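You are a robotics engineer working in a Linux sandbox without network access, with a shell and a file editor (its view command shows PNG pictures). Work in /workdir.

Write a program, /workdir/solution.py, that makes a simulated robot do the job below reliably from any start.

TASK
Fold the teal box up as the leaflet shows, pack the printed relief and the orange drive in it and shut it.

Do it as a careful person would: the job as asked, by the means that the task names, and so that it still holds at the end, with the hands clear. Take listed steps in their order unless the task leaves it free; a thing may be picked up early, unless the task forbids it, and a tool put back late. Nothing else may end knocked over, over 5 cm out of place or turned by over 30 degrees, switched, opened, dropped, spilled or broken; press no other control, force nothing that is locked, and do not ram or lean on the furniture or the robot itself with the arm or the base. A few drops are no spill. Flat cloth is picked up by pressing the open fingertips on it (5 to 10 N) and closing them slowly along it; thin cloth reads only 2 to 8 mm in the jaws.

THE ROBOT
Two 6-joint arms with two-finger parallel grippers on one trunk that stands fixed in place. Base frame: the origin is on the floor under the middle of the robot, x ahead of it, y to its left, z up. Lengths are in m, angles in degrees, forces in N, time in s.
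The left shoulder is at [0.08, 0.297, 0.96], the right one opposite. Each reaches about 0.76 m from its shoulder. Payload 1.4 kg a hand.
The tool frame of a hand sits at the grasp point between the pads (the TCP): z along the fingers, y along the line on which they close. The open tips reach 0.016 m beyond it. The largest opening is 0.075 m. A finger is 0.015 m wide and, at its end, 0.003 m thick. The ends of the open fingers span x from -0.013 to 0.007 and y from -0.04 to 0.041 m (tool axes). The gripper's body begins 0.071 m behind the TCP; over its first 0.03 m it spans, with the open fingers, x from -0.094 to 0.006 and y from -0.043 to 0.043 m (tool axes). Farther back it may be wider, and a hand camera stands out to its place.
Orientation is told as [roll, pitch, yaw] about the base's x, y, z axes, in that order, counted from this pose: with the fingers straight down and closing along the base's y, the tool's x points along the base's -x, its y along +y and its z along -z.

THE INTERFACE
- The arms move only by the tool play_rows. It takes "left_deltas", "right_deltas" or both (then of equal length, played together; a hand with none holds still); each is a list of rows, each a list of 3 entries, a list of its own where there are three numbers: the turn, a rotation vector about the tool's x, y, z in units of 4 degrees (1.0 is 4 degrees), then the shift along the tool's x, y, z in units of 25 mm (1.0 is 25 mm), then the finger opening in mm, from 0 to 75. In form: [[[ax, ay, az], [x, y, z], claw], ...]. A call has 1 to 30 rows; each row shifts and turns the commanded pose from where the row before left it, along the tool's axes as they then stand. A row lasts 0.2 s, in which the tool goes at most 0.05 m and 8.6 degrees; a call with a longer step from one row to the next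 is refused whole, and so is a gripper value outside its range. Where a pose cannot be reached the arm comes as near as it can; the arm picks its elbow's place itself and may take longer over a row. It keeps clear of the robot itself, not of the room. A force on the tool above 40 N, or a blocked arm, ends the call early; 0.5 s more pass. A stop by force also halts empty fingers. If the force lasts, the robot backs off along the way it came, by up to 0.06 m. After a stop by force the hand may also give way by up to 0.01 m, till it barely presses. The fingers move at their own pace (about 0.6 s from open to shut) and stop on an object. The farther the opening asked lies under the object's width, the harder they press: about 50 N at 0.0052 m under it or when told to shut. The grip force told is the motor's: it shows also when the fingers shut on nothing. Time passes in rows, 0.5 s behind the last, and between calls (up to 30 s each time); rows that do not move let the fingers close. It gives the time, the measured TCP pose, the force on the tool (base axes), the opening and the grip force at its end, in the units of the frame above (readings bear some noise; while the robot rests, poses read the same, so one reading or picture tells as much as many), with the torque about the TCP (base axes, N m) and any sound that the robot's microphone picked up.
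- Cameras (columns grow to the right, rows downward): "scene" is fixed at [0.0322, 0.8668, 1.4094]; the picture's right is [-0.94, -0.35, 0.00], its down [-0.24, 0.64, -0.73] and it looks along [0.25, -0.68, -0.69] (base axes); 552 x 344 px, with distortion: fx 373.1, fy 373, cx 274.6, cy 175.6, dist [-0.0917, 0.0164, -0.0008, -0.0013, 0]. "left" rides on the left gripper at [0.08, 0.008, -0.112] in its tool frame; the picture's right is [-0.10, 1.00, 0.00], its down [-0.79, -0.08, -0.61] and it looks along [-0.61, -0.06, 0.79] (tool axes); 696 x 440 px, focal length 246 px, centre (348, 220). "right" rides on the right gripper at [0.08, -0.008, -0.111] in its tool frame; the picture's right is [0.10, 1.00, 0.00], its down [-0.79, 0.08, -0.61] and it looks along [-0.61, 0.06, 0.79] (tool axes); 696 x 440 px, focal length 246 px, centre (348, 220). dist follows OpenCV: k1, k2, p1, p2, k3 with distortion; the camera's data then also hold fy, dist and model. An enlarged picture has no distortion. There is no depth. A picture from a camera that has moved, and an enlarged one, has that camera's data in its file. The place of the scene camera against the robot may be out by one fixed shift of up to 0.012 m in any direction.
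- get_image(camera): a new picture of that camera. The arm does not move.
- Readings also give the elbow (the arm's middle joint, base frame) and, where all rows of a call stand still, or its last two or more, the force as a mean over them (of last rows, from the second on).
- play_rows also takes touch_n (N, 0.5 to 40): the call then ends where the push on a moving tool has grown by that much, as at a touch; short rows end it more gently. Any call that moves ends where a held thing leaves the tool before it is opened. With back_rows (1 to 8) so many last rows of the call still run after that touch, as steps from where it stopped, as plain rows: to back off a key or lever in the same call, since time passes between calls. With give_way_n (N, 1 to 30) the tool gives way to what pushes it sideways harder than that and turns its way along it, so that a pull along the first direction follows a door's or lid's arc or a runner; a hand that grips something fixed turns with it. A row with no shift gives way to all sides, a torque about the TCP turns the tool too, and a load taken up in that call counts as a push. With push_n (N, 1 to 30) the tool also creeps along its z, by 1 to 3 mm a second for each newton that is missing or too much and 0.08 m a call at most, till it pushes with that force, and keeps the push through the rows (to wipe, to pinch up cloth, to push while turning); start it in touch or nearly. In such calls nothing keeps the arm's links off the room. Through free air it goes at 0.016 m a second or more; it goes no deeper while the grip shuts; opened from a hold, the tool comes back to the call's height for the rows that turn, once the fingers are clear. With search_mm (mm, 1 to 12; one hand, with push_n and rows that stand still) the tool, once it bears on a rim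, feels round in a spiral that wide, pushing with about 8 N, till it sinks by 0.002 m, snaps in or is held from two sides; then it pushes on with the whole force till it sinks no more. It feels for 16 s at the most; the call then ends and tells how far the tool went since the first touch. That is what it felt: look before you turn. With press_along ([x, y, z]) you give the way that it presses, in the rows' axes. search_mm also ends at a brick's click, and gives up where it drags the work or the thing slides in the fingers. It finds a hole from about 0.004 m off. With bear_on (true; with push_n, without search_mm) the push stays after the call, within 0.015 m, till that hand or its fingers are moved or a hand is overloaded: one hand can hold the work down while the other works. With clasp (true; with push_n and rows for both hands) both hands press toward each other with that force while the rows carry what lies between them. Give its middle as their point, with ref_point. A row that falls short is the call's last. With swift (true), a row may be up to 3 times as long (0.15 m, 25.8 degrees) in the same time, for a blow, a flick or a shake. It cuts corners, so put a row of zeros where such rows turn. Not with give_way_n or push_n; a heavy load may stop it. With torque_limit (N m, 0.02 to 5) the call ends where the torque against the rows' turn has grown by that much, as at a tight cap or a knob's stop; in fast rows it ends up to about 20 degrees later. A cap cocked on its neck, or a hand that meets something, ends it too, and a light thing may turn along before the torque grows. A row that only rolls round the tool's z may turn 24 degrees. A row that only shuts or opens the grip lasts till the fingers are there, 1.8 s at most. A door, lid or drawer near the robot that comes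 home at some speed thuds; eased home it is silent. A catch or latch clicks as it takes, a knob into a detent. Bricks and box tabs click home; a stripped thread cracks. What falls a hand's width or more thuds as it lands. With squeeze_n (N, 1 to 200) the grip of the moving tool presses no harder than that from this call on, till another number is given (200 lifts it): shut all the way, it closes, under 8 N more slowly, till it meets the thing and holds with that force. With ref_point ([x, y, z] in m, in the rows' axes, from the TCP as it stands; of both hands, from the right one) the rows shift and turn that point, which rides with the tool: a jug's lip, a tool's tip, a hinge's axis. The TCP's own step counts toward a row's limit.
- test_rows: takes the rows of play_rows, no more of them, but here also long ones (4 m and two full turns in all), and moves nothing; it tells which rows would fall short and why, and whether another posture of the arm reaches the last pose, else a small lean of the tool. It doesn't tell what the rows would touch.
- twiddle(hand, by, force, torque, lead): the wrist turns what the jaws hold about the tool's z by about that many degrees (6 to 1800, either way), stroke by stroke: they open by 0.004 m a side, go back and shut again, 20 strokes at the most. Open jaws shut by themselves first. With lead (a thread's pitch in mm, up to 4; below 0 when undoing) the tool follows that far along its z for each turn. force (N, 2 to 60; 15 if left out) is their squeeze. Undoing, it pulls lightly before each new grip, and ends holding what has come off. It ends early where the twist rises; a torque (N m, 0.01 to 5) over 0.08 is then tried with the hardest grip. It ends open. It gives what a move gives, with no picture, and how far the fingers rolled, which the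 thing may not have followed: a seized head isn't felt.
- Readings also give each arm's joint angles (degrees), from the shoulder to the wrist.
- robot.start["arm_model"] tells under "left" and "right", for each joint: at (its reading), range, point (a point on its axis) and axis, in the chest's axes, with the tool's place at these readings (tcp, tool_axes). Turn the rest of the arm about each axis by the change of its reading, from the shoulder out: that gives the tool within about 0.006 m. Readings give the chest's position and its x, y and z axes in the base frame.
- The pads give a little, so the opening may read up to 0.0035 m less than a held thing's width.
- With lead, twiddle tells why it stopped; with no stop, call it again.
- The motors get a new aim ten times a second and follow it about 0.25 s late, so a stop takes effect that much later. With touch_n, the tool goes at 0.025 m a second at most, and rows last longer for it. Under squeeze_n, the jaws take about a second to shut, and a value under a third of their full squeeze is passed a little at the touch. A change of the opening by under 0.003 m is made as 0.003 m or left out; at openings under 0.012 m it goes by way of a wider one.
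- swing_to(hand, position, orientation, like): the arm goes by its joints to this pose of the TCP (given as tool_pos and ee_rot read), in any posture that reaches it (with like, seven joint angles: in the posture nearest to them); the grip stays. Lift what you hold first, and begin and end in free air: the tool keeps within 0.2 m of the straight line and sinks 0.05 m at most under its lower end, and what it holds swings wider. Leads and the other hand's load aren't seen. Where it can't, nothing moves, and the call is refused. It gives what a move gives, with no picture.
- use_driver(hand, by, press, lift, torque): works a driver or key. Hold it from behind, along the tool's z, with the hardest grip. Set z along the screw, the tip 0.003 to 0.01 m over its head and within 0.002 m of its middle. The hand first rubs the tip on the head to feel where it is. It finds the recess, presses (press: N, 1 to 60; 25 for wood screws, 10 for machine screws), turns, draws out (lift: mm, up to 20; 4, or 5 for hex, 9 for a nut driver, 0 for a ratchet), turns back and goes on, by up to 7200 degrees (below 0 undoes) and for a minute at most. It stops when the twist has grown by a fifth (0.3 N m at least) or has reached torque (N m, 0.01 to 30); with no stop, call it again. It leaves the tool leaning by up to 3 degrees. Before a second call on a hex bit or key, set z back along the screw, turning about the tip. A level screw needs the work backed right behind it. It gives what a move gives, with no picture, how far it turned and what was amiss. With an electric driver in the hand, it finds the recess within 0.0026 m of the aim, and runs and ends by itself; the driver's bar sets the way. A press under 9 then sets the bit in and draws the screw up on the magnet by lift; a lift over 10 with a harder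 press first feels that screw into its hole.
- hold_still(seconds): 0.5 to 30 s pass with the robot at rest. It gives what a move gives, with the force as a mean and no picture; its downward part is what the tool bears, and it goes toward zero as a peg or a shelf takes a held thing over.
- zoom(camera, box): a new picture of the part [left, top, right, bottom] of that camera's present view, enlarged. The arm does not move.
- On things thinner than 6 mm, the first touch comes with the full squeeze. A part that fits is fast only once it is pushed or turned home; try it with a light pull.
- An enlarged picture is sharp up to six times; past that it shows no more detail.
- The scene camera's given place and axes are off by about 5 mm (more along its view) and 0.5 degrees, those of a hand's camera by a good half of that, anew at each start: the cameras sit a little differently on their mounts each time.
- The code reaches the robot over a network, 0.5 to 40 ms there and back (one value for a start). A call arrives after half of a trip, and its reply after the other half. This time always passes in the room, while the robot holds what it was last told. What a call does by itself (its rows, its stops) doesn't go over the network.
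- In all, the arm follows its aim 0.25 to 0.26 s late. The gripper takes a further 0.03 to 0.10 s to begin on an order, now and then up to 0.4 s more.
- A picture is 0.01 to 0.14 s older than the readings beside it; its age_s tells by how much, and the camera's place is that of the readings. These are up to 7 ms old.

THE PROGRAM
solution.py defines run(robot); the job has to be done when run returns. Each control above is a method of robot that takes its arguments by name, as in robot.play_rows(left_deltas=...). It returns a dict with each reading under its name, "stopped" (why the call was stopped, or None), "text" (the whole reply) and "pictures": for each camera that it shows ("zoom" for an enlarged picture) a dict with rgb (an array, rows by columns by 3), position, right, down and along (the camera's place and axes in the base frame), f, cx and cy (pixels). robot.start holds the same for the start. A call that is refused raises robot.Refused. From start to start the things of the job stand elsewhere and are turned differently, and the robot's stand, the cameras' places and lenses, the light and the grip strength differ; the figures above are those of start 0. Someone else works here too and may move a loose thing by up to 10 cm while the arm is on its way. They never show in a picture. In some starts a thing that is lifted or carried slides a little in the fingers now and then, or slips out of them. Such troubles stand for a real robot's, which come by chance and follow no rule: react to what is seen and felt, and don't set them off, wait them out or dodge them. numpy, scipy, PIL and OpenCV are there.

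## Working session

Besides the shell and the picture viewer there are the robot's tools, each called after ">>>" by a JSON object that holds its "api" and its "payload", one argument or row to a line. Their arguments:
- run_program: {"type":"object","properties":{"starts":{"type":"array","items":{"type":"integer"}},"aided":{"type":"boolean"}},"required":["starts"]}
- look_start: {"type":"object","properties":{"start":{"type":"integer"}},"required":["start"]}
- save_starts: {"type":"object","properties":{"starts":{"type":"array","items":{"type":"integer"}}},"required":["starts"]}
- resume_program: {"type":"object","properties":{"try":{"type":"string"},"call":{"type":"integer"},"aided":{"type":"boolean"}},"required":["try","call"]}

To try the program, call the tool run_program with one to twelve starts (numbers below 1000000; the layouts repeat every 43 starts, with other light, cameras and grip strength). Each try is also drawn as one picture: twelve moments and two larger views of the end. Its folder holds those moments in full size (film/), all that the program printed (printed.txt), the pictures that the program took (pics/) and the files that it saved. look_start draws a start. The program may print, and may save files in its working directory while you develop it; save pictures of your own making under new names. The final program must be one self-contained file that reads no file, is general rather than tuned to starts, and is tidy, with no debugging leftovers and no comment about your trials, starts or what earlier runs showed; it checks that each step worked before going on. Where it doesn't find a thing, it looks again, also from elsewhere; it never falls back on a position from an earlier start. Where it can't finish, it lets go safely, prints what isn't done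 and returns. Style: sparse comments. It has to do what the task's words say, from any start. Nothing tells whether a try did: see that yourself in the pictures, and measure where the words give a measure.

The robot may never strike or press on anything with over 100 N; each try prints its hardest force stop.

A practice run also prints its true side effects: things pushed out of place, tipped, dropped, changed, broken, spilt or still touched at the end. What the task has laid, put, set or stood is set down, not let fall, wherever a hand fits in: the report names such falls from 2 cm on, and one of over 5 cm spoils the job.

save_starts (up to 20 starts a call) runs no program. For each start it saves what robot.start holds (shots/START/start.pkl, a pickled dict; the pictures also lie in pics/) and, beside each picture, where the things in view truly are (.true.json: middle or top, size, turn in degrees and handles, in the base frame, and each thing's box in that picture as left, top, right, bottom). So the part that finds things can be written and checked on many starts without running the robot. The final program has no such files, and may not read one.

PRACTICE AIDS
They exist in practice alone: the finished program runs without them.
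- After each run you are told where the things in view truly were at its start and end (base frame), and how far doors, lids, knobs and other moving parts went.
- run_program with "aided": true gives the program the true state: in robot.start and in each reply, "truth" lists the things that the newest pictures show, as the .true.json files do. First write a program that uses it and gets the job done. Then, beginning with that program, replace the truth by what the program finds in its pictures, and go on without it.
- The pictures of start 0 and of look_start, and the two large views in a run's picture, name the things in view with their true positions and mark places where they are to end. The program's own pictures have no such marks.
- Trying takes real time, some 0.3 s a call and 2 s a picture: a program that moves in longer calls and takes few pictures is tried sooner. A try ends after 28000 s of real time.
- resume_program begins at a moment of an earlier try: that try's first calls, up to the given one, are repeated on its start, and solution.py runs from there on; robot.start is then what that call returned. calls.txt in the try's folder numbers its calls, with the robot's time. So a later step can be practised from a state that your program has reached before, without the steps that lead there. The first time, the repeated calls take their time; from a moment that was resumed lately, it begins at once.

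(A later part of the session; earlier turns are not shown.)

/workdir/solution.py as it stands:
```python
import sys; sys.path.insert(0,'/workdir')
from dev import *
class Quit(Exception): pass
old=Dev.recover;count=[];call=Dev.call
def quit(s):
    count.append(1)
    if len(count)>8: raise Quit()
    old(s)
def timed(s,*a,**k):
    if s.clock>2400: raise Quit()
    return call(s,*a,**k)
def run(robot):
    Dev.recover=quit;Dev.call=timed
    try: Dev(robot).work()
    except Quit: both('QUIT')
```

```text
truly, parts that move: teal box right side turns from 90 (shut) to 0 (open) degrees: 0 at the start, 0 to 147.8 on the way, 89.7 at the end; teal box right back ear turns from 90 (shut) to 0 (open) degrees: 0 at the start, -27.8 to 158.3 on the way, 89.3 at the end; teal box back wall turns from 90 (shut) to 0 (open) degrees: -0 at the start, -1.7 to 90.7 on the way, 87.1 at the end; teal box right front ear turns from 90 (shut) to 0 (open) degrees: -0 at the start, -27.3 to 146.1 on the way, 89.5 at the end; teal box right lid wing turns from 90 (shut) to 0 (open) degrees: 0 at the start, -0.2 to 160.1 on the way, 95.1 at the end; teal box front wall turns from 90 (shut) to 0 (open) degrees: -0 at the start, -0.4 to 92.5 on the way, 89.4 at the end; teal box lid turns from 90 (shut) to 0 (open) degrees: 0 at the start, -0.7 to 93 on the way, 93 at the end; teal box wall top turns from 90 (shut) to 0 (open) degrees: -0 at the start, -0 to 138.6 on the way, 94.2 at the end
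The box is folded, packed and shut.

start 124: the program ran to its end; ended at 1206 s after 750 calls; force stops 2, the hardest at 40 N; side effects: none; picture: runs/126_start124/film.png
truly, at the start (base frame, m): teal box middle [0.324, 0.207, 0.741], turned -10.0 degrees; printed relief middle [0.393, -0.04, 0.752], turned 129.0 degrees; teal box inside top [0.325, 0.209, 0.743], turned -10.0 degrees; orange drive middle [0.605, -0.018, 0.749], turned 54.0 degrees; teal box back wall middle [0.344, 0.313, 0.741], turned to -0.0 degrees (shut 90.0, open 0.0); teal box right back ear middle [0.445, 0.294, 0.741], turned to 0.0 degrees (shut 90.0, open 0.0); teal box lid middle [0.362, 0.415, 0.741], turned to 0.0 degrees (shut 90.0, open 0.0); teal box left back ear middle [0.242, 0.331, 0.741], turned to 0.0 degrees (shut 90.0, open 0.0); teal box right lid wing middle [0.455, 0.401, 0.741], turned to 0.0 degrees (shut 90.0, open 0.0); teal box right side middle [0.426, 0.189, 0.741], turned to 0.0 degrees (shut 90.0, open 0.0); teal box left lid wing middle [0.271, 0.434, 0.741], turned to 0.0 degrees (shut 90.0, open 0.0); teal box left side middle [0.223, 0.225, 0.741], turned to 0.0 degrees (shut 90.0, open 0.0); teal box lid flap middle [0.38, 0.512, 0.741], turned to 0.0 degrees (shut 90.0, open 0.0); teal box front wall middle [0.305, 0.1, 0.741], turned to -0.0 degrees (shut 90.0, open 0.0); teal box right front ear middle [0.406, 0.08, 0.741], turned to -0.0 degrees (shut 90.0, open 0.0); teal box wall top middle [0.301, 0.076, 0.741], turned to 0.0 degrees (shut 90.0, open 0.0)
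truly, at the end (base frame, m): teal box middle [0.378, 0.136, 0.741], turned 0.0 degrees; printed relief middle [0.411, 0.142, 0.755], turned 90.0 degrees; teal box inside top [0.378, 0.138, 0.743], turned 0.0 degrees; orange drive middle [0.343, 0.14, 0.752], turned 90.0 degrees; teal box left back ear middle [0.322, 0.22, 0.762], turned to 89.4 degrees (shut 90.0, open 0.0); teal box back wall middle [0.379, 0.224, 0.763], turned to 87.1 degrees (shut 90.0, open 0.0); teal box right back ear middle [0.436, 0.219, 0.763], turned to 89.3 degrees (shut 90.0, open 0.0); teal box left lid wing middle [0.302, 0.141, 0.768], turned to 90.3 degrees (shut 90.0, open 0.0); teal box lid middle [0.378, 0.143, 0.784], turned to 93.2 degrees (shut 90.0, open 0.0); teal box left side middle [0.297, 0.137, 0.763], turned to 90.9 degrees (shut 90.0, open 0.0); teal box right lid wing middle [0.454, 0.14, 0.768], turned to 94.4 degrees (shut 90.0, open 0.0); teal box right side middle [0.46, 0.135, 0.763], turned to 89.8 degrees (shut 90.0, open 0.0); teal box wall top middle [0.378, 0.052, 0.784], turned to 94.9 degrees (shut 90.0, open 0.0); teal box lid flap middle [0.378, 0.061, 0.767], turned to 86.2 degrees (shut 90.0, open 0.0); teal box left front ear middle [0.324, 0.053, 0.763], turned to 89.6 degrees (shut 90.0, open 0.0); leaflet middle [0.68, 0.293, 0.873], turned -79.0 degrees
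truly, parts that move: teal box back wall turns from 90 (shut) to 0 (open) degrees: -0 at the start, -0.9 to 90.6 on the way, 87.1 at the end; teal box right back ear turns from 90 (shut) to 0 (open) degrees: 0 at the start, -28.3 to 160.5 on the way, 89.3 at the end; teal box lid turns from 90 (shut) to 0 (open) degrees: 0 at the start, -0.9 to 93.2 on the way, 93.2 at the end; teal box left back ear turns from 90 (shut) to 0 (open) degrees: 0 at the start, -28.2 to 158.1 on the way, 89.4 at the end; teal box right lid wing turns from 90 (shut) to 0 (open) degrees: 0 at the start, 0 to 160 on the way, 94.4 at the end; teal box right side turns from 90 (shut) to 0 (open) degrees: 0 at the start, 0 to 148.3 on the way, 89.8 at the end; teal box left lid wing turns from 90 (shut) to 0 (open) degrees: 0 at the start, 0 to 152.7 on the way, 90.3 at the end; teal box left side turns from 90 (shut) to 0 (open) degrees: 0 at the start, 0 to 148.3 on the way, 90.9 at the end
Trouble: a move was cut short: stopped in row 8 (left hand): the force on the tool passed its limit
Trouble: a move was cut short: stopped in row 4 (left hand): the force on the tool passed its limit
The box is folded, packed and shut.

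start 122: the program ran to its end; ended at 1215 s after 748 calls; force stops 0; side effects: none; picture: runs/126_start122/film.png
truly, at the start (base frame, m): teal box middle [0.443, 0.233, 0.741], turned 33.0 degrees; printed relief middle [0.322, -0.052, 0.752], turned -163.0 degrees; teal box inside top [0.442, 0.234, 0.743], turned 33.0 degrees; orange drive middle [0.466, -0.013, 0.749], turned -48.0 degrees; teal box back wall middle [0.384, 0.323, 0.741], turned to -0.0 degrees (shut 90.0, open 0.0); teal box left back ear middle [0.298, 0.266, 0.741], turned to 0.0 degrees (shut 90.0, open 0.0); teal box left side middle [0.357, 0.176, 0.741], turned to 0.0 degrees (shut 90.0, open 0.0); teal box lid middle [0.327, 0.409, 0.741], turned to 0.0 degrees (shut 90.0, open 0.0); teal box right back ear middle [0.47, 0.379, 0.741], turned to 0.0 degrees (shut 90.0, open 0.0); teal box left lid wing middle [0.247, 0.36, 0.741], turned to 0.0 degrees (shut 90.0, open 0.0); teal box right side middle [0.529, 0.289, 0.741], turned to 0.0 degrees (shut 90.0, open 0.0); teal box right lid wing middle [0.404, 0.463, 0.741], turned to 0.0 degrees (shut 90.0, open 0.0); teal box front wall middle [0.503, 0.142, 0.741], turned to -0.0 degrees (shut 90.0, open 0.0); teal box left front ear middle [0.418, 0.084, 0.741], turned to -0.0 degrees (shut 90.0, open 0.0); teal box wall top middle [0.516, 0.122, 0.741], turned to -0.0 degrees (shut 90.0, open 0.0); teal box lid flap middle [0.273, 0.492, 0.741], turned to 0.0 degrees (shut 90.0, open 0.0)
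truly, at the end (base frame, m): teal box middle [0.363, 0.143, 0.741], turned 2.0 degrees; printed relief middle [0.395, 0.15, 0.755], turned -88.0 degrees; teal box inside top [0.363, 0.144, 0.743], turned 2.0 degrees; orange drive middle [0.329, 0.147, 0.752], turned -88.0 degrees; teal box left back ear middle [0.304, 0.224, 0.763], turned to 89.4 degrees (shut 90.0, open 0.0); teal box back wall middle [0.36, 0.23, 0.763], turned to 87.1 degrees (shut 90.0, open 0.0); teal box right back ear middle [0.418, 0.228, 0.763], turned to 89.3 degrees (shut 90.0, open 0.0); teal box lid middle [0.363, 0.15, 0.784], turned to 93.1 degrees (shut 90.0, open 0.0); teal box left lid wing middle [0.286, 0.145, 0.768], turned to 91.7 degrees (shut 90.0, open 0.0); teal box left side middle [0.282, 0.14, 0.763], turned to 90.7 degrees (shut 90.0, open 0.0); teal box right lid wing middle [0.438, 0.149, 0.768], turned to 97.1 degrees (shut 90.0, open 0.0); teal box right side middle [0.445, 0.145, 0.763], turned to 89.4 degrees (shut 90.0, open 0.0); teal box wall top middle [0.365, 0.059, 0.784], turned to 92.8 degrees (shut 90.0, open 0.0); teal box lid flap middle [0.365, 0.067, 0.767], turned to 86.3 degrees (shut 90.0, open 0.0); teal box left front ear middle [0.311, 0.058, 0.763], turned to 89.6 degrees (shut 90.0, open 0.0); teal box inner wall middle [0.365, 0.063, 0.763], turned to 86.4 degrees (shut 90.0, open 0.0)
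truly, parts that move: teal box back wall turns from 90 (shut) to 0 (open) degrees: -0 at the start, -0.7 to 90.6 on the way, 87.1 at the end; teal box left back ear turns from 90 (shut) to 0 (open) degrees: 0 at the start, -35 to 157.4 on the way, 89.4 at the end; teal box left side turns from 90 (shut) to 0 (open) degrees: 0 at the start, 0 to 149.6 on the way, 90.7 at the end; teal box lid turns from 90 (shut) to 0 (open) degrees: 0 at the start, -1.3 to 93.1 on the way, 93.1 at the end; teal box right back ear turns from 90 (shut) to 0 (open) degrees: 0 at the start, -13.4 to 158.4 on the way, 89.3 at the end; teal box left lid wing turns from 90 (shut) to 0 (open) degrees: 0 at the start, 0 to 154.8 on the way, 91.7 at the end; teal box right side turns from 90 (shut) to 0 (open) degrees: 0 at the start, 0 to 142.4 on the way, 89.4 at the end; teal box right lid wing turns from 90 (shut) to 0 (open) degrees: 0 at the start, 0 to 164.3 on the way, 97.1 at the end
The box is folded, packed and shut.

start 127: the program ran to its end; ended at 1273 s after 802 calls; force stops 0; side effects: none; picture: runs/126_start127/film.png
truly, at the start (base frame, m): teal box middle [0.353, 0.279, 0.741], turned 30.0 degrees; printed relief middle [0.316, 0.037, 0.752], turned 145.0 degrees; teal box inside top [0.352, 0.28, 0.743], turned 30.0 degrees; orange drive middle [0.379, -0.101, 0.749], turned 46.0 degrees; teal box left side middle [0.263, 0.227, 0.741], turned to 0.0 degrees (shut 90.0, open 0.0); teal box back wall middle [0.298, 0.372, 0.741], turned to -0.0 degrees (shut 90.0, open 0.0); teal box left back ear middle [0.21, 0.32, 0.741], turned to 0.0 degrees (shut 90.0, open 0.0); teal box front wall middle [0.407, 0.185, 0.741], turned to -0.0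 degrees (shut 90.0, open 0.0); teal box right side middle [0.442, 0.33, 0.741], turned to 0.0 degrees (shut 90.0, open 0.0); teal box left front ear middle [0.319, 0.132, 0.741], turned to -0.0 degrees (shut 90.0, open 0.0); teal box wall top middle [0.419, 0.163, 0.741], turned to -0.0 degrees (shut 90.0, open 0.0); teal box right back ear middle [0.388, 0.423, 0.741], turned to 0.0 degrees (shut 90.0, open 0.0); teal box inner wall middle [0.432, 0.142, 0.741], turned to 0.0 degrees (shut 90.0, open 0.0); teal box right front ear middle [0.497, 0.235, 0.741], turned to -0.0 degrees (shut 90.0, open 0.0); teal box lid middle [0.247, 0.462, 0.741], turned to 0.0 degrees (shut 90.0, open 0.0); teal box left lid wing middle [0.164, 0.417, 0.741], turned to 0.0 degrees (shut 90.0, open 0.0)
truly, at the end (base frame, m): teal box middle [0.392, 0.136, 0.741], turned -2.0 degrees; printed relief middle [0.427, 0.142, 0.755], turned 88.0 degrees; teal box inside top [0.392, 0.138, 0.743], turned -2.0 degrees; orange drive middle [0.36, 0.141, 0.752], turned 89.0 degrees; teal box left back ear middle [0.338, 0.222, 0.763], turned to 89.3 degrees (shut 90.0, open 0.0); teal box back wall middle [0.395, 0.224, 0.763], turned to 87.0 degrees (shut 90.0, open 0.0); teal box right back ear middle [0.452, 0.218, 0.763], turned to 89.3 degrees (shut 90.0, open 0.0); teal box left lid wing middle [0.316, 0.143, 0.768], turned to 92.9 degrees (shut 90.0, open 0.0); teal box lid middle [0.392, 0.143, 0.785], turned to 92.9 degrees (shut 90.0, open 0.0); teal box left side middle [0.31, 0.139, 0.763], turned to 89.2 degrees (shut 90.0, open 0.0); teal box right lid wing middle [0.468, 0.138, 0.768], turned to 94.0 degrees (shut 90.0, open 0.0); leaflet middle [0.652, 0.299, 0.873],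 turned -80.0 degrees; teal box right side middle [0.474, 0.133, 0.763], turned to 89.2 degrees (shut 90.0, open 0.0); teal box lid flap middle [0.389, 0.061, 0.767], turned to 86.3 degrees (shut 90.0, open 0.0); teal box wall top middle [0.389, 0.053, 0.784], turned to 90.8 degrees (shut 90.0, open 0.0); teal box left front ear middle [0.334, 0.055, 0.763], turned to 89.5 degrees (shut 90.0, open 0.0)
truly, parts that move: teal box left side turns from 90 (shut) to 0 (open) degrees: 0 at the start, 0 to 146.3 on the way, 89.2 at the end; teal box back wall turns from 90 (shut) to 0 (open) degrees: -0 at the start, -0.6 to 90.6 on the way, 87 at the end; teal box left back ear turns from 90 (shut) to 0 (open) degrees: 0 at the start, -24.8 to 155.1 on the way, 89.3 at the end; teal box front wall turns from 90 (shut) to 0 (open) degrees: -0 at the start, -0.2 to 92 on the way, 89.3 at the end; teal box right side turns from 90 (shut) to 0 (open) degrees: 0 at the start, 0 to 139.5 on the way, 89.2 at the end; teal box left front ear turns from 90 (shut) to 0 (open) degrees: -0 at the start, -24.7 to 145.6 on the way, 89.5 at the end; teal box wall top turns from 90 (shut) to 0 (open) degrees: -0 at the start, -0.1 to 133.8 on the way, 90.8 at the end; teal box right back ear turns from 90 (shut) to 0 (open) degrees: 0 at the start, -7.3 to 153.2 on the way, 89.3 at the end
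Trouble: a move was cut short: stopped in row 1 (right hand): the held thing left the tool; the com
Trouble: a move was cut short: stopped in row 5 (right hand): the held thing left the tool; the com
The box is folded, packed and shut.

start 125: the program ran to its end; ended at 1195 s after 751 calls; force stops 0; side effects: none; picture: runs/126_start125/film.png
truly, at the start (base frame, m): teal box middle [0.411, 0.227, 0.741], turned 16.0 degrees; printed relief middle [0.397, -0.012, 0.752], turned -171.0 degrees; teal box inside top [0.411, 0.229, 0.743], turned 16.0 degrees; orange drive middle [0.532, -0.004, 0.749], turned -146.0 degrees; teal box left side middle [0.312, 0.199, 0.741], turned to 0.0 degrees (shut 90.0, open 0.0); teal box left back ear middle [0.283, 0.302, 0.741], turned to 0.0 degrees (shut 90.0, open 0.0); teal box back wall middle [0.382, 0.331, 0.741], turned to -0.0 degrees (shut 90.0, open 0.0); teal box left front ear middle [0.342, 0.093, 0.741], turned to -0.0 degrees (shut 90.0, open 0.0); teal box front wall middle [0.441, 0.123, 0.741], turned to -0.0 degrees (shut 90.0, open 0.0); teal box left lid wing middle [0.263, 0.407, 0.741], turned to 0.0 degrees (shut 90.0, open 0.0); teal box wall top middle [0.447, 0.099, 0.741], turned to -0.0 degrees (shut 90.0, open 0.0); teal box lid middle [0.353, 0.43, 0.741], turned to 0.0 degrees (shut 90.0, open 0.0); teal box right side middle [0.51, 0.255, 0.741], turned to 0.0 degrees (shut 90.0, open 0.0); teal box right back ear middle [0.481, 0.358, 0.741], turned to 0.0 degrees (shut 90.0, open 0.0); teal box inner wall middle [0.454, 0.075, 0.741], turned to 0.0 degrees (shut 90.0, open 0.0); teal box right front ear middle [0.54, 0.149, 0.741], turned to -0.0 degrees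 (shut 90.0, open 0.0)
truly, at the end (base frame, m): teal box middle [0.364, 0.161, 0.741], turned 4.0 degrees; printed relief middle [0.394, 0.171, 0.755], turned -86.0 degrees; teal box inside top [0.364, 0.163, 0.743], turned 4.0 degrees; orange drive middle [0.33, 0.167, 0.752], turned -85.0 degrees; teal box left back ear middle [0.301, 0.24, 0.763], turned to 89.3 degrees (shut 90.0, open 0.0); teal box back wall middle [0.358, 0.248, 0.763], turned to 87.1 degrees (shut 90.0, open 0.0); teal box right back ear middle [0.415, 0.248, 0.763], turned to 89.3 degrees (shut 90.0, open 0.0); teal box lid middle [0.363, 0.168, 0.784], turned to 93.0 degrees (shut 90.0, open 0.0); teal box left lid wing middle [0.288, 0.16, 0.768], turned to 92.7 degrees (shut 90.0, open 0.0); teal box left side middle [0.283, 0.155, 0.763], turned to 89.8 degrees (shut 90.0, open 0.0); teal box right lid wing middle [0.439, 0.171, 0.768], turned to 95.4 degrees (shut 90.0, open 0.0); teal box right side middle [0.445, 0.167, 0.763], turned to 89.4 degrees (shut 90.0, open 0.0); teal box wall top middle [0.37, 0.078, 0.784], turned to 92.8 degrees (shut 90.0, open 0.0); teal box lid flap middle [0.369, 0.086, 0.767], turned to 86.1 degrees (shut 90.0, open 0.0); teal box left front ear middle [0.316, 0.074, 0.763], turned to 89.5 degrees (shut 90.0, open 0.0); teal box inner wall middle [0.37, 0.081, 0.763], turned to 86.5 degrees (shut 90.0, open 0.0)
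truly, parts that move: teal box left side turns from 90 (shut) to 0 (open) degrees: 0 at the start, 0 to 149.8 on the way, 89.8 at the end; teal box left back ear turns from 90 (shut) to 0 (open) degrees: 0 at the start, -36.5 to 155.6 on the way, 89.3 at the end; teal box back wall turns from 90 (shut) to 0 (open) degrees: -0 at the start, -0.9 to 90.6 on the way, 87.1 at the end; teal box left front ear turns from 90 (shut) to 0 (open) degrees: -0 at the start, -36.4 to 143.9 on the way, 89.5 at the end; teal box front wall turns from 90 (shut) to 0 (open) degrees: -0 at the start, -0.2 to 92 on the way, 89.3 at the end; teal box left lid wing turns from 90 (shut) to 0 (open) degrees: 0 at the start, 0 to 157.1 on the way, 92.7 at the end; teal box wall top turns from 90 (shut) to 0 (open) degrees: -0 at the start, -0 to 138.2 on the way, 92.8 at the end; teal box lid turns from 90 (shut) to 0 (open) degrees: 0 at the start, -1.1 to 93 on the way, 93 at the end
The box is folded, packed and shut.

start 118: the program ran to its end; ended at 1258 s after 782 calls; force stops 2, the hardest at 40 N; side effects: none; picture: runs/126_start118/film.png
truly, at the start (base frame, m): teal box middle [0.429, 0.13, 0.741], turned 15.0 degrees; printed relief middle [0.462, -0.223, 0.752], turned -18.0 degrees; teal box inside top [0.429, 0.131, 0.743], turned 15.0 degrees; orange drive middle [0.521, -0.115, 0.749], turned 146.0 degrees; teal box left side middle [0.33, 0.103, 0.741], turned to 0.0 degrees (shut 90.0, open 0.0); teal box left back ear middle [0.302, 0.207, 0.741], turned to 0.0 degrees (shut 90.0, open 0.0); teal box left front ear middle [0.358, -0.003, 0.741], turned to -0.0 degrees (shut 90.0, open 0.0); teal box back wall middle [0.401, 0.234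, 0.741], turned to -0.0 degrees (shut 90.0, open 0.0); teal box front wall middle [0.457, 0.025, 0.741], turned to -0.0 degrees (shut 90.0, open 0.0); teal box left lid wing middle [0.284, 0.313, 0.741], turned to 0.0 degrees (shut 90.0, open 0.0); teal box wall top middle [0.464, 0.001, 0.741], turned to 0.0 degrees (shut 90.0, open 0.0); teal box lid middle [0.375, 0.334, 0.741], turned to 0.0 degrees (shut 90.0, open 0.0); teal box inner wall middle [0.47, -0.023, 0.741], turned to 0.0 degrees (shut 90.0, open 0.0); teal box right side middle [0.529, 0.156, 0.741], turned to 0.0 degrees (shut 90.0, open 0.0); teal box right back ear middle [0.501, 0.26, 0.741], turned to 0.0 degrees (shut 90.0, open 0.0); teal box right front ear middle [0.557, 0.05, 0.741], turned to -0.0 degrees (shut 90.0, open 0.0)
truly, at the end (base frame, m): teal box middle [0.359, 0.131, 0.741], turned 0.0 degrees; printed relief middle [0.389, 0.137, 0.755], turned 90.0 degrees; teal box inside top [0.359, 0.132, 0.743], turned 0.0 degrees; orange drive middle [0.326, 0.135, 0.752], turned -91.0 degrees; teal box left back ear middle [0.302, 0.214, 0.763], turned to 89.3 degrees (shut 90.0, open 0.0); teal box back wall middle [0.359, 0.218, 0.763], turned to 87.1 degrees (shut 90.0, open 0.0); teal box right back ear middle [0.417, 0.214, 0.763], turned to 89.3 degrees (shut 90.0, open 0.0); teal box lid middle [0.359, 0.138, 0.783], turned to 93.6 degrees (shut 90.0, open 0.0); teal box left lid wing middle [0.283, 0.135, 0.767], turned to 91.8 degrees (shut 90.0, open 0.0); teal box left side middle [0.277, 0.131, 0.763], turned to 89.2 degrees (shut 90.0, open 0.0); teal box right lid wing middle [0.435, 0.135, 0.767], turned to 95.6 degrees (shut 90.0, open 0.0); teal box right side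 middle [0.441, 0.131, 0.763], turned to 89.2 degrees (shut 90.0, open 0.0); teal box wall top middle [0.359, 0.047, 0.784], turned to 91.4 degrees (shut 90.0, open 0.0); teal box lid flap middle [0.359, 0.056, 0.765], turned to 85.9 degrees (shut 90.0, open 0.0); teal box left front ear middle [0.304, 0.047, 0.763], turned to 89.5 degrees (shut 90.0, open 0.0); teal box inner wall middle [0.359, 0.051, 0.763], turned to 87.7 degrees (shut 90.0, open 0.0)
truly, parts that move: teal box left side turns from 90 (shut) to 0 (open) degrees: 0 at the start, 0 to 135.9 on the way, 89.2 at the end; teal box left back ear turns from 90 (shut) to 0 (open) degrees: 0 at the start, -3.1 to 155.3 on the way, 89.3 at the end; teal box left front ear turns from 90 (shut) to 0 (open) degrees: -0 at the start, -3.1 to 148.1 on the way, 89.5 at the end; teal box back wall turns from 90 (shut) to 0 (open) degrees: -0 at the start, -0.4 to 90.6 on the way, 87.1 at the end; teal box front wall turns from 90 (shut) to 0 (open) degrees: -0 at the start, -0.2 to 92.3 on the way, 89.3 at the end; teal box left lid wing turns from 90 (shut) to 0 (open) degrees: 0 at the start, 0 to 155.1 on the way, 91.8 at the end; teal box wall top turns from 90 (shut) to 0 (open) degrees: 0 at the start, 0 to 137.3 on the way, 91.4 at the end; teal box lid turns from 90 (shut) to 0 (open) degrees: 0 at the start, -1.3 to 93.6 on the way, 93.6 at the end
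Trouble: a move was cut short: stopped in row 5 (left hand): the force on the tool passed its limit
Trouble: a move was cut short: out of reach
Trouble: a move was cut short: out of reach
Trouble: a move was cut short: stopped in row 5 (left hand): the force on the tool passed its limit
Trouble: a move was cut short: out of reach
The box is folded, packed and shut.

start 93: the program ran to its end; ended at 1265 s after 774 calls; force stops 0; side effects: none; picture: runs/126_start93/film.png
truly, at the start (base frame, m): teal box middle [0.464, 0.326, 0.741], turned 161.0 degrees; printed relief middle [0.418, -0.137, 0.752], turned -170.0 degrees; teal box inside top [0.464, 0.324, 0.743], turned 161.0 degrees; orange drive middle [0.6, -0.067, 0.749], turned 35.0 degrees; teal box right back ear middle [0.332, 0.257, 0.741], turned to 0.0 degrees (shut 90.0, open 0.0); teal box right side middle [0.367, 0.359, 0.741], turned to 0.0 degrees (shut 90.0, open 0.0); teal box right lid wing middle [0.307, 0.153, 0.741], turned to 0.0 degrees (shut 90.0, open 0.0); teal box back wall middle [0.43, 0.224, 0.741], turned to -0.0 degrees (shut 90.0, open 0.0); teal box lid middle [0.396, 0.126, 0.741], turned to 0.0 degrees (shut 90.0, open 0.0); teal box right front ear middle [0.402, 0.464, 0.741], turned to -0.0 degrees (shut 90.0, open 0.0); teal box lid flap middle [0.365, 0.033, 0.741], turned to 0.0 degrees (shut 90.0, open 0.0); teal box left back ear middle [0.527, 0.191, 0.741], turned to 0.0 degrees (shut 90.0, open 0.0); teal box front wall middle [0.499, 0.429, 0.741], turned to -0.0 degrees (shut 90.0, open 0.0); teal box left lid wing middle [0.484, 0.093, 0.741], turned to 0.0 degrees (shut 90.0, open 0.0); teal box left side middle [0.562, 0.293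, 0.741], turned to 0.0 degrees (shut 90.0, open 0.0); teal box wall top middle [0.507, 0.452, 0.741], turned to 0.0 degrees (shut 90.0, open 0.0)
truly, at the end (base frame, m): teal box middle [0.399, 0.127, 0.741], turned -1.0 degrees; printed relief middle [0.434, 0.129, 0.755], turned -91.0 degrees; teal box inside top [0.399, 0.129, 0.743], turned -1.0 degrees; orange drive middle [0.368, 0.131, 0.752], turned 89.0 degrees; teal box left back ear middle [0.344, 0.212, 0.763], turned to 89.3 degrees (shut 90.0, open 0.0); teal box back wall middle [0.401, 0.214, 0.763], turned to 87.0 degrees (shut 90.0, open 0.0); teal box right back ear middle [0.459, 0.209, 0.763], turned to 89.3 degrees (shut 90.0, open 0.0); teal box left lid wing middle [0.322, 0.133, 0.768], turned to 90.8 degrees (shut 90.0, open 0.0); teal box lid middle [0.399, 0.134, 0.785], turned to 92.8 degrees (shut 90.0, open 0.0); teal box left side middle [0.317, 0.129, 0.763], turned to 89.3 degrees (shut 90.0, open 0.0); teal box right lid wing middle [0.475, 0.129, 0.768], turned to 95.5 degrees (shut 90.0, open 0.0); teal box right side middle [0.481, 0.125, 0.763], turned to 89.3 degrees (shut 90.0, open 0.0); teal box left front ear middle [0.342, 0.045, 0.763], turned to 89.5 degrees (shut 90.0, open 0.0); teal box lid flap middle [0.397, 0.051, 0.768], turned to 85.6 degrees (shut 90.0, open 0.0); teal box wall top middle [0.397, 0.043, 0.784], turned to 91.5 degrees (shut 90.0, open 0.0); teal box inner wall middle [0.397, 0.047, 0.763], turned to 88.5 degrees (shut 90.0, open 0.0)
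truly, parts that move: teal box right back ear turns from 90 (shut) to 0 (open) degrees: 0 at the start, -13.8 to 155.5 on the way, 89.3 at the end; teal box right side turns from 90 (shut) to 0 (open) degrees: 0 at the start, 0 to 142.6 on the way, 89.3 at the end; teal box right lid wing turns from 90 (shut) to 0 (open) degrees: 0 at the start, 0 to 161.6 on the way, 95.5 at the end; teal box back wall turns from 90 (shut) to 0 (open) degrees: -0 at the start, -0.5 to 90.6 on the way, 87 at the end; teal box lid turns from 90 (shut) to 0 (open) degrees: 0 at the start, -1.2 to 92.8 on the way, 92.8 at the end; teal box right front ear turns from 90 (shut) to 0 (open) degrees: -0 at the start, -13.5 to 145.4 on the way, 89.5 at the end; teal box lid flap turns from 90 (shut) to 0 (open) degrees: 0 at the start, 0 to 107.8 on the way, 85.6 at the end; teal box left back ear turns from 90 (shut) to 0 (open) degrees: 0 at the start, -24.4 to 151.3 on the way, 89.3 at the end
Trouble: the box has slid away
The box is folded, packed and shut.

start 89: the program ran to its end; ended at 1126 s after 685 calls; force stops 1, the hardest at 40 N; side effects: none; picture: runs/126_start89/film.png
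truly, at the start (base frame, m): teal box middle [0.422, -0.04, 0.741], turned -17.0 degrees; printed relief middle [0.638, -0.118, 0.752], turned -108.0 degrees; teal box inside top [0.423, -0.038, 0.743], turned -17.0 degrees; orange drive middle [0.589, -0.315, 0.749], turned -23.0 degrees; teal box lid flap middle [0.513, 0.257, 0.741], turned to 0.0 degrees (shut 90.0, open 0.0); teal box left lid wing middle [0.396, 0.192, 0.741], turned to 0.0 degrees (shut 90.0, open 0.0); teal box lid middle [0.484, 0.162, 0.741], turned to 0.0 degrees (shut 90.0, open 0.0); teal box left back ear middle [0.356, 0.093, 0.741], turned to 0.0 degrees (shut 90.0, open 0.0); teal box right lid wing middle [0.575, 0.138, 0.741], turned to 0.0 degrees (shut 90.0, open 0.0); teal box inner wall middle [0.376, -0.19, 0.741], turned to 0.0 degrees (shut 90.0, open 0.0)
truly, at the end (base frame, m): teal box middle [0.368, 0.137, 0.741], turned -1.0 degrees; printed relief middle [0.333, 0.14, 0.755], turned -91.0 degrees; teal box inside top [0.368, 0.139, 0.743], turned -1.0 degrees; orange drive middle [0.4, 0.137, 0.752], turned 90.0 degrees; teal box left back ear middle [0.312, 0.221, 0.763], turned to 89.3 degrees (shut 90.0, open 0.0); teal box back wall middle [0.37, 0.225, 0.763], turned to 87.1 degrees (shut 90.0, open 0.0); teal box right back ear middle [0.427, 0.22, 0.763], turned to 89.3 degrees (shut 90.0, open 0.0); teal box lid middle [0.368, 0.144, 0.784], turned to 93.1 degrees (shut 90.0, open 0.0); teal box left lid wing middle [0.292, 0.142, 0.768], turned to 92.4 degrees (shut 90.0, open 0.0); teal box left side middle [0.287, 0.138, 0.763], turned to 89.4 degrees (shut 90.0, open 0.0); teal box right lid wing middle [0.444, 0.14, 0.768], turned to 95.1 degrees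 (shut 90.0, open 0.0); teal box right side middle [0.45, 0.136, 0.763], turned to 89.4 degrees (shut 90.0, open 0.0); teal box wall top middle [0.367, 0.053, 0.784], turned to 92.6 degrees (shut 90.0, open 0.0); teal box lid flap middle [0.367, 0.062, 0.767], turned to 86.3 degrees (shut 90.0, open 0.0); teal box left front ear middle [0.313, 0.054, 0.763], turned to 89.5 degrees (shut 90.0, open 0.0); teal box inner wall middle [0.367, 0.057, 0.763], turned to 86.5 degrees (shut 90.0, open 0.0)
truly, parts that move: teal box lid flap turns from 90 (shut) to 0 (open) degrees: 0 at the start, 0 to 109.5 on the way, 86.3 at the end; teal box left lid wing turns from 90 (shut) to 0 (open) degrees: 0 at the start, 0 to 156.2 on the way, 92.4 at the end; teal box lid turns from 90 (shut) to 0 (open) degrees: 0 at the start, -0.8 to 93.1 on the way, 93.1 at the end; teal box left back ear turns from 90 (shut) to 0 (open) degrees: 0 at the start, -33.3 to 159.4 on the way, 89.3 at the end; teal box right lid wing turns from 90 (shut) to 0 (open) degrees: 0 at the start, 0 to 160.7 on the way, 95.1 at the end; teal box inner wall turns from 90 (shut) to 0 (open) degrees: 0 at the start, -0.1 to 108.3 on the way, 86.5 at the end; teal box wall top turns from 90 (shut) to 0 (open) degrees: -0 at the start, -0.1 to 133.5 on the way, 92.6 at the end; teal box front wall turns from 90 (shut) to 0 (open) degrees: -0 at the start, -0.5 to 92.4 on the way, 89.3 at the end
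Trouble: a move was cut short: stopped in row 9 (left hand): the force on the tool passed its limit
The box is folded, packed and shut.

start 111: the program ran to its end; ended at 1191 s after 728 calls; force stops 0; side effects: none; picture: runs/126_start111/film.png
truly, at the start (base frame, m): teal box middle [0.472, 0.271, 0.741], turned -1.0 degrees; printed relief middle [0.372, -0.043, 0.752], turned 31.0 degrees; teal box inside top [0.472, 0.272, 0.743], turned -1.0 degrees; orange drive middle [0.472, -0.186, 0.749], turned 22.0 degrees; teal box left lid wing middle [0.381, 0.486, 0.741], turned to 0.0 degrees (shut 90.0, open 0.0); teal box lid flap middle [0.476, 0.58, 0.741], turned to 0.0 degrees (shut 90.0, open 0.0); teal box lid middle [0.475, 0.482, 0.741], turned to 0.0 degrees (shut 90.0, open 0.0); teal box left back ear middle [0.37, 0.379, 0.741], turned to 0.0 degrees (shut 90.0, open 0.0); teal box back wall middle [0.473, 0.379, 0.741], turned to -0.0 degrees (shut 90.0, open 0.0); teal box right lid wing middle [0.568, 0.484, 0.741], turned to 0.0 degrees (shut 90.0, open 0.0); teal box left side middle [0.369, 0.272, 0.741], turned to 0.0 degrees (shut 90.0, open 0.0); teal box right back ear middle [0.576, 0.377, 0.741], turned to 0.0 degrees (shut 90.0, open 0.0)
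truly, at the end (base frame, m): teal box middle [0.366, 0.123, 0.741], turned 0.0 degrees; printed relief middle [0.4, 0.129, 0.755], turned 90.0 degrees; teal box inside top [0.366, 0.124, 0.743], turned 0.0 degrees; orange drive middle [0.331, 0.105, 0.752], turned 90.0 degrees; teal box left back ear middle [0.309, 0.206, 0.763], turned to 89.3 degrees (shut 90.0, open 0.0); teal box back wall middle [0.366, 0.21, 0.763], turned to 87.1 degrees (shut 90.0, open 0.0); teal box right back ear middle [0.423, 0.206, 0.763], turned to 89.3 degrees (shut 90.0, open 0.0); teal box lid middle [0.366, 0.13, 0.784], turned to 93.2 degrees (shut 90.0, open 0.0); teal box left lid wing middle [0.29, 0.127, 0.768], turned to 91.6 degrees (shut 90.0, open 0.0); teal box left side middle [0.285, 0.122, 0.763], turned to 90.0 degrees (shut 90.0, open 0.0); teal box right lid wing middle [0.442, 0.127, 0.768], turned to 93.3 degrees (shut 90.0, open 0.0); teal box right side middle [0.448, 0.123, 0.763], turned to 89.8 degrees (shut 90.0, open 0.0); teal box lid flap middle [0.367, 0.047, 0.767], turned to 86.2 degrees (shut 90.0, open 0.0); teal box wall top middle [0.367, 0.039, 0.784], turned to 95.0 degrees (shut 90.0, open 0.0); teal box left front ear middle [0.312, 0.039, 0.763], turned to 89.5 degrees (shut 90.0, open 0.0); teal box inner wall middle [0.367, 0.043, 0.763], turned to 84.2 degrees (shut 90.0, open 0.0)
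truly, parts that move: teal box left lid wing turns from 90 (shut) to 0 (open) degrees: 0 at the start, 0 to 154.8 on the way, 91.6 at the end; teal box lid flap turns from 90 (shut) to 0 (open) degrees: 0 at the start, 0 to 102.1 on the way, 86.2 at the end; teal box lid turns from 90 (shut) to 0 (open) degrees: 0 at the start, -1.7 to 93.2 on the way, 93.2 at the end; teal box left back ear turns from 90 (shut) to 0 (open) degrees: 0 at the start, -28.7 to 159 on the way, 89.3 at the end; teal box back wall turns from 90 (shut) to 0 (open) degrees: -0 at the start, -1.4 to 90.6 on the way, 87.1 at the end; teal box right lid wing turns from 90 (shut) to 0 (open) degrees: 0 at the start, 0 to 157.8 on the way, 93.3 at the end; teal box left side turns from 90 (shut) to 0 (open) degrees: 0 at the start, 0 to 148.5 on the way, 90 at the end; teal box right back ear turns from 90 (shut) to 0 (open) degrees: 0 at the start, -28.4 to 157.1 on the way, 89.3 at the end
The box is folded, packed and shut.

start 107: the program ran to its end; ended at 1197 s after 745 calls; force stops 0; side effects: none; picture: runs/126_start107/film.png
truly, at the start (base frame, m): teal box middle [0.471, 0.231, 0.741], turned -19.0 degrees; printed relief middle [0.433, -0.122, 0.752], turned 103.0 degrees; teal box inside top [0.472, 0.233, 0.743], turned -19.0 degrees; orange drive middle [0.342, 0.006, 0.749], turned 94.0 degrees; teal box left lid wing middle [0.452, 0.464, 0.741], turned to 0.0 degrees (shut 90.0, open 0.0); teal box left back ear middle [0.409, 0.366, 0.741], turned to 0.0 degrees (shut 90.0, open 0.0); teal box lid middle [0.54, 0.431, 0.741], turned to 0.0 degrees (shut 90.0, open 0.0); teal box lid flap middle [0.572, 0.524, 0.741], turned to 0.0 degrees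 (shut 90.0, open 0.0); teal box left side middle [0.374, 0.265, 0.741], turned to 0.0 degrees (shut 90.0, open 0.0); teal box back wall middle [0.506, 0.334, 0.741], turned to -0.0 degrees (shut 90.0, open 0.0)
truly, at the end (base frame, m): teal box middle [0.372, 0.149, 0.741], turned -3.0 degrees; printed relief middle [0.34, 0.157, 0.755], turned 88.0 degrees; teal box inside top [0.372, 0.151, 0.743], turned -3.0 degrees; orange drive middle [0.401, 0.154, 0.752], turned 88.0 degrees; teal box left back ear middle [0.318, 0.235, 0.763], turned to 89.3 degrees (shut 90.0, open 0.0); teal box back wall middle [0.376, 0.237, 0.763], turned to 87.1 degrees (shut 90.0, open 0.0); teal box right back ear middle [0.433, 0.23, 0.763], turned to 89.3 degrees (shut 90.0, open 0.0); teal box lid middle [0.372, 0.156, 0.784], turned to 93.0 degrees (shut 90.0, open 0.0); teal box left lid wing middle [0.295, 0.157, 0.768], turned to 90.9 degrees (shut 90.0, open 0.0); teal box left side middle [0.29, 0.153, 0.763], turned to 89.5 degrees (shut 90.0, open 0.0); teal box right lid wing middle [0.447, 0.15, 0.768], turned to 95.4 degrees (shut 90.0, open 0.0); teal box right side middle [0.453, 0.145, 0.763], turned to 89.4 degrees (shut 90.0, open 0.0); teal box wall top middle [0.368, 0.066, 0.784], turned to 92.6 degrees (shut 90.0, open 0.0); teal box lid flap middle [0.369, 0.074, 0.767], turned to 86.0 degrees (shut 90.0, open 0.0); teal box left front ear middle [0.314, 0.068, 0.763], turned to 89.5 degrees (shut 90.0, open 0.0); teal box inner wall middle [0.368, 0.069, 0.763], turned to 86.8 degrees (shut 90.0, open 0.0)
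truly, parts that move: teal box left lid wing turns from 90 (shut) to 0 (open) degrees: 0 at the start, 0 to 154.1 on the way, 90.9 at the end; teal box left back ear turns from 90 (shut) to 0 (open) degrees: 0 at the start, -27.9 to 157.2 on the way, 89.3 at the end; teal box lid turns from 90 (shut) to 0 (open) degrees: 0 at the start, -1.4 to 93 on the way, 93 at the end; teal box lid flap turns from 90 (shut) to 0 (open) degrees: 0 at the start, 0 to 94.3 on the way, 86 at the end; teal box left side turns from 90 (shut) to 0 (open) degrees: 0 at the start, 0 to 147.7 on the way, 89.5 at the end; teal box back wall turns from 90 (shut) to 0 (open) degrees: -0 at the start, -0.5 to 90.6 on the way, 87.1 at the end; teal box left front ear turns from 90 (shut) to 0 (open) degrees: -0 at the start, -27.9 to 145.6 on the way, 89.5 at the end; teal box front wall turns from 90 (shut) to 0 (open) degrees: -0 at the start, -0.3 to 91.5 on the way, 89.3 at the end
The box is folded, packed and shut.
```

```bash
cd /workdir; cp -r src st/src_126; cp st/final.py solution.py; for s in 124 118 89; do echo == $s; grep -B5 -A1 -E 'STOP' runs/126_start$s/log.txt | grep -v -E '^Trouble|recover|left the tool' | cut -c1-190 | grep -B5 -E 'STOP' ; done; echo; grep -E '>>|ground|spy' runs/126_start128/log.txt | cut -c1-100 | head -24
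```

```text
== 124
456 roll in [-16.5   2.7] out [18.9 14.6] F [ 3.   1.4 14.2] gap 37.3 0 w+=12
460 look l 112 0.90 [356.7 146.9   2.2] [1.7 1.9 0.2] w+=14/12
465 sq in [-34.7   3.6] out [35.1  2.5] F [ 1.3  0.5 23.5] gap 69.8 6 
466 roll in [-37.2   2.5] out [10.4 27.4] F [ 0.4 -0.7 18.3] gap 53.7 5 w+=69
471 look l 112 0.89 [354.4 147.7   3.1] [0.4 2.7 0.1] w+=32/34
476 STOP stopped in row 8 (left hand): the force on the tool passed its limit at 40 N (the readings are from after the stop); the commanded pose is now the measured one
--
486 >> crease_lid t=778
488 >> raise_flap wing+ t=780
492 look l 112 0.88 [353.5 145.5   3.3] [0.5 2.5 0.3] w+=32/34
495 sq in [-34.9   3. ] out [29.9  2.7] F [ 0.6  0.  21.9] gap 64.8 4 w+=37
496 roll in [-41.    2.3] out [-2.4 22.6] F [ 0.4  1.6 19.8] gap 43.6 0 w+=96
497 STOP stopped in row 4 (left hand): the force on the tool passed its limit at 40 N (the readings are from after the stop); the commanded pose is now the measured one
== 118
116 crush in [-57.2  10.8] out [-24.3  16.9] F [ 3.6 -0.9 15.5] gap 33.5 3 s+=141 be+=-10 fe+=-10
117 held in [-57.6  10.7] out [-24.6  16.7] F [ 3.6 -2.  16.4] gap 33.5 3 
122 look l 167 0.87 [370.2 142.7  -0. ] [15.2  3.7 -0. ] s+=84/84
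123 >> raise_flap side- t=188
127 look l 168 0.98 [370.6 142.2   0.1] [15.6  3.2  0.1] s-=0/0
133 STOP stopped in row 5 (left hand): the force on the tool passed its limit at 40 N (the readings are from after the stop); the commanded pose is now the measured one
143 look l 233 0.97 [368.  142.5   0.1] [15.   3.5  0.1] 
143 >> fold_sides t=215
144 >> raise_flap side- t=216
148 look l 173 0.98 [368.4 142.1   0.2] [15.4  3.1  0.2] s-=0/0
153 STOP 
--
--
163 look l 225 0.97 [363.9 144.1  -0. ] [14.9  4.1  1. ] 
163 >> fold_sides t=243
164 >> raise_flap side- t=245
168 look l 164 0.96 [363.7 142.5  -0.2] [14.7  2.5  0.8] s-=0/0
171 STOP 
--
230 sq in [-36.2   5.5] out [24.9  4. ] F [-0.2  0.4 25.1] gap 61.1 3 s-=51
231 roll in [-37.2   4.9] out [ 2.5 26. ] F [-1.8 -1.  24.2] gap 45.0 0 s-=99
232 over in [-35.    4.9] out [-14.3  16.1] F [ 0.2 -0.5 22. ] gap 23.5 5 s-=135
237 look l 133 0.88 [379.  136.7  -0.4] [15.   3.7 -0.4] s-=80/80
243 overfold in [-55.    6.9] out [-19.6  25.9] F [ 0.  -1.1 19.9] gap 40.2 0 
244 STOP stopped in row 5 (left hand): the force on the tool passed its limit at 40 N (the readings are from after the stop); the commanded pose is now the measured one
--
538 look l 110 0.91 [410.5 134.3  10.2] [14.5  6.3  0.2] w+=74/74
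543 overfold in [-59.    4.4] out [-26.1  11.8] F [-0.6  0.9 24. ] gap 33.7 0 w+=162
548 look l 102 0.89 [410.9 134.6  10.2] [15.9  7.6  0.2] w+=97/96
548 >> raise_flap wing- t=888
552 look l 118 0.91 [410.4 133.6  10.2] [15.4  6.6  0.2] w-=0/0
557 STOP 
== 89
400 >> raise_flap wing+ t=658
404 look l 111 0.91 [373.5 145.1  -2.1] [-2.5  4.1 -0.1] w+=2/0
409 sq in [-18.9   2.6] out [35.2  0.4] F [ 7.6 -0.3 22.1] gap 54.1 15 inn=96 top=83
411 roll in [-20.9   1.8] out [10.  11.6] F [ 5.7  0.8 14.4] gap 32.5 0 w+=11
415 look l 111 0.88 [371.7 143.9  -1.1] [-0.3  3.9 -0.1] w+=14/11
420 STOP stopped in row 9 (left hand): the force on the tool passed its limit at 40 N (the readings are from after the stop); the commanded pose is now the measured one

23 >> survey t=33
29 spy relief 0.96 1.00 [261. -61. 102.] [-8. -4. -1.]
29 spy drive 0.77 1.00 [487. -26. 127.] [-6. -9.  1.]
ground 180.0 -410.0 [800, 775, 525, 515]
30 >> fold_sides t=43
30 >> drag [370. 140.   0.] t=43
35 spy relief 0.96 1.00 [263. -60. 103.] [-6. -3.  0.]
35 >> take relief [262.8 -59.3 -77. ] t=47
39 spy relief 0.98 1.00 [260. -59. 102.] [-9. -2. -1.]
48 >> put [ 390.  -199.3  -90. ] t=65
56 spy relief 0.95 1.00 [ 391. -201.   90.] [-8. -7.  0.]
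61 spy drive 0.82 1.00 [484. -24. 125.] [-9. -7. -1.]
61 >> pull drive t=81
70 spy drive 0.83 1.00 [ 487. -198.  110.] [-9. -9. -1.]
85 >> raise_flap side+ t=116
149 >> raise_flap side- t=222
207 >> tuck_ears t=320
270 >> build_front t=454
276 spy relief 0.92 1.00 [ 394. -202.   91.] [-5. -8.  1.]
276 spy drive 0.79 0.91 [ 488. -200.  108.] [ -8. -11.  -3.]
278 >> raise_flap top t=467
393 >> raise_front t=645
449 >> roll_over t=732
474 >> crease_lid t=765
```

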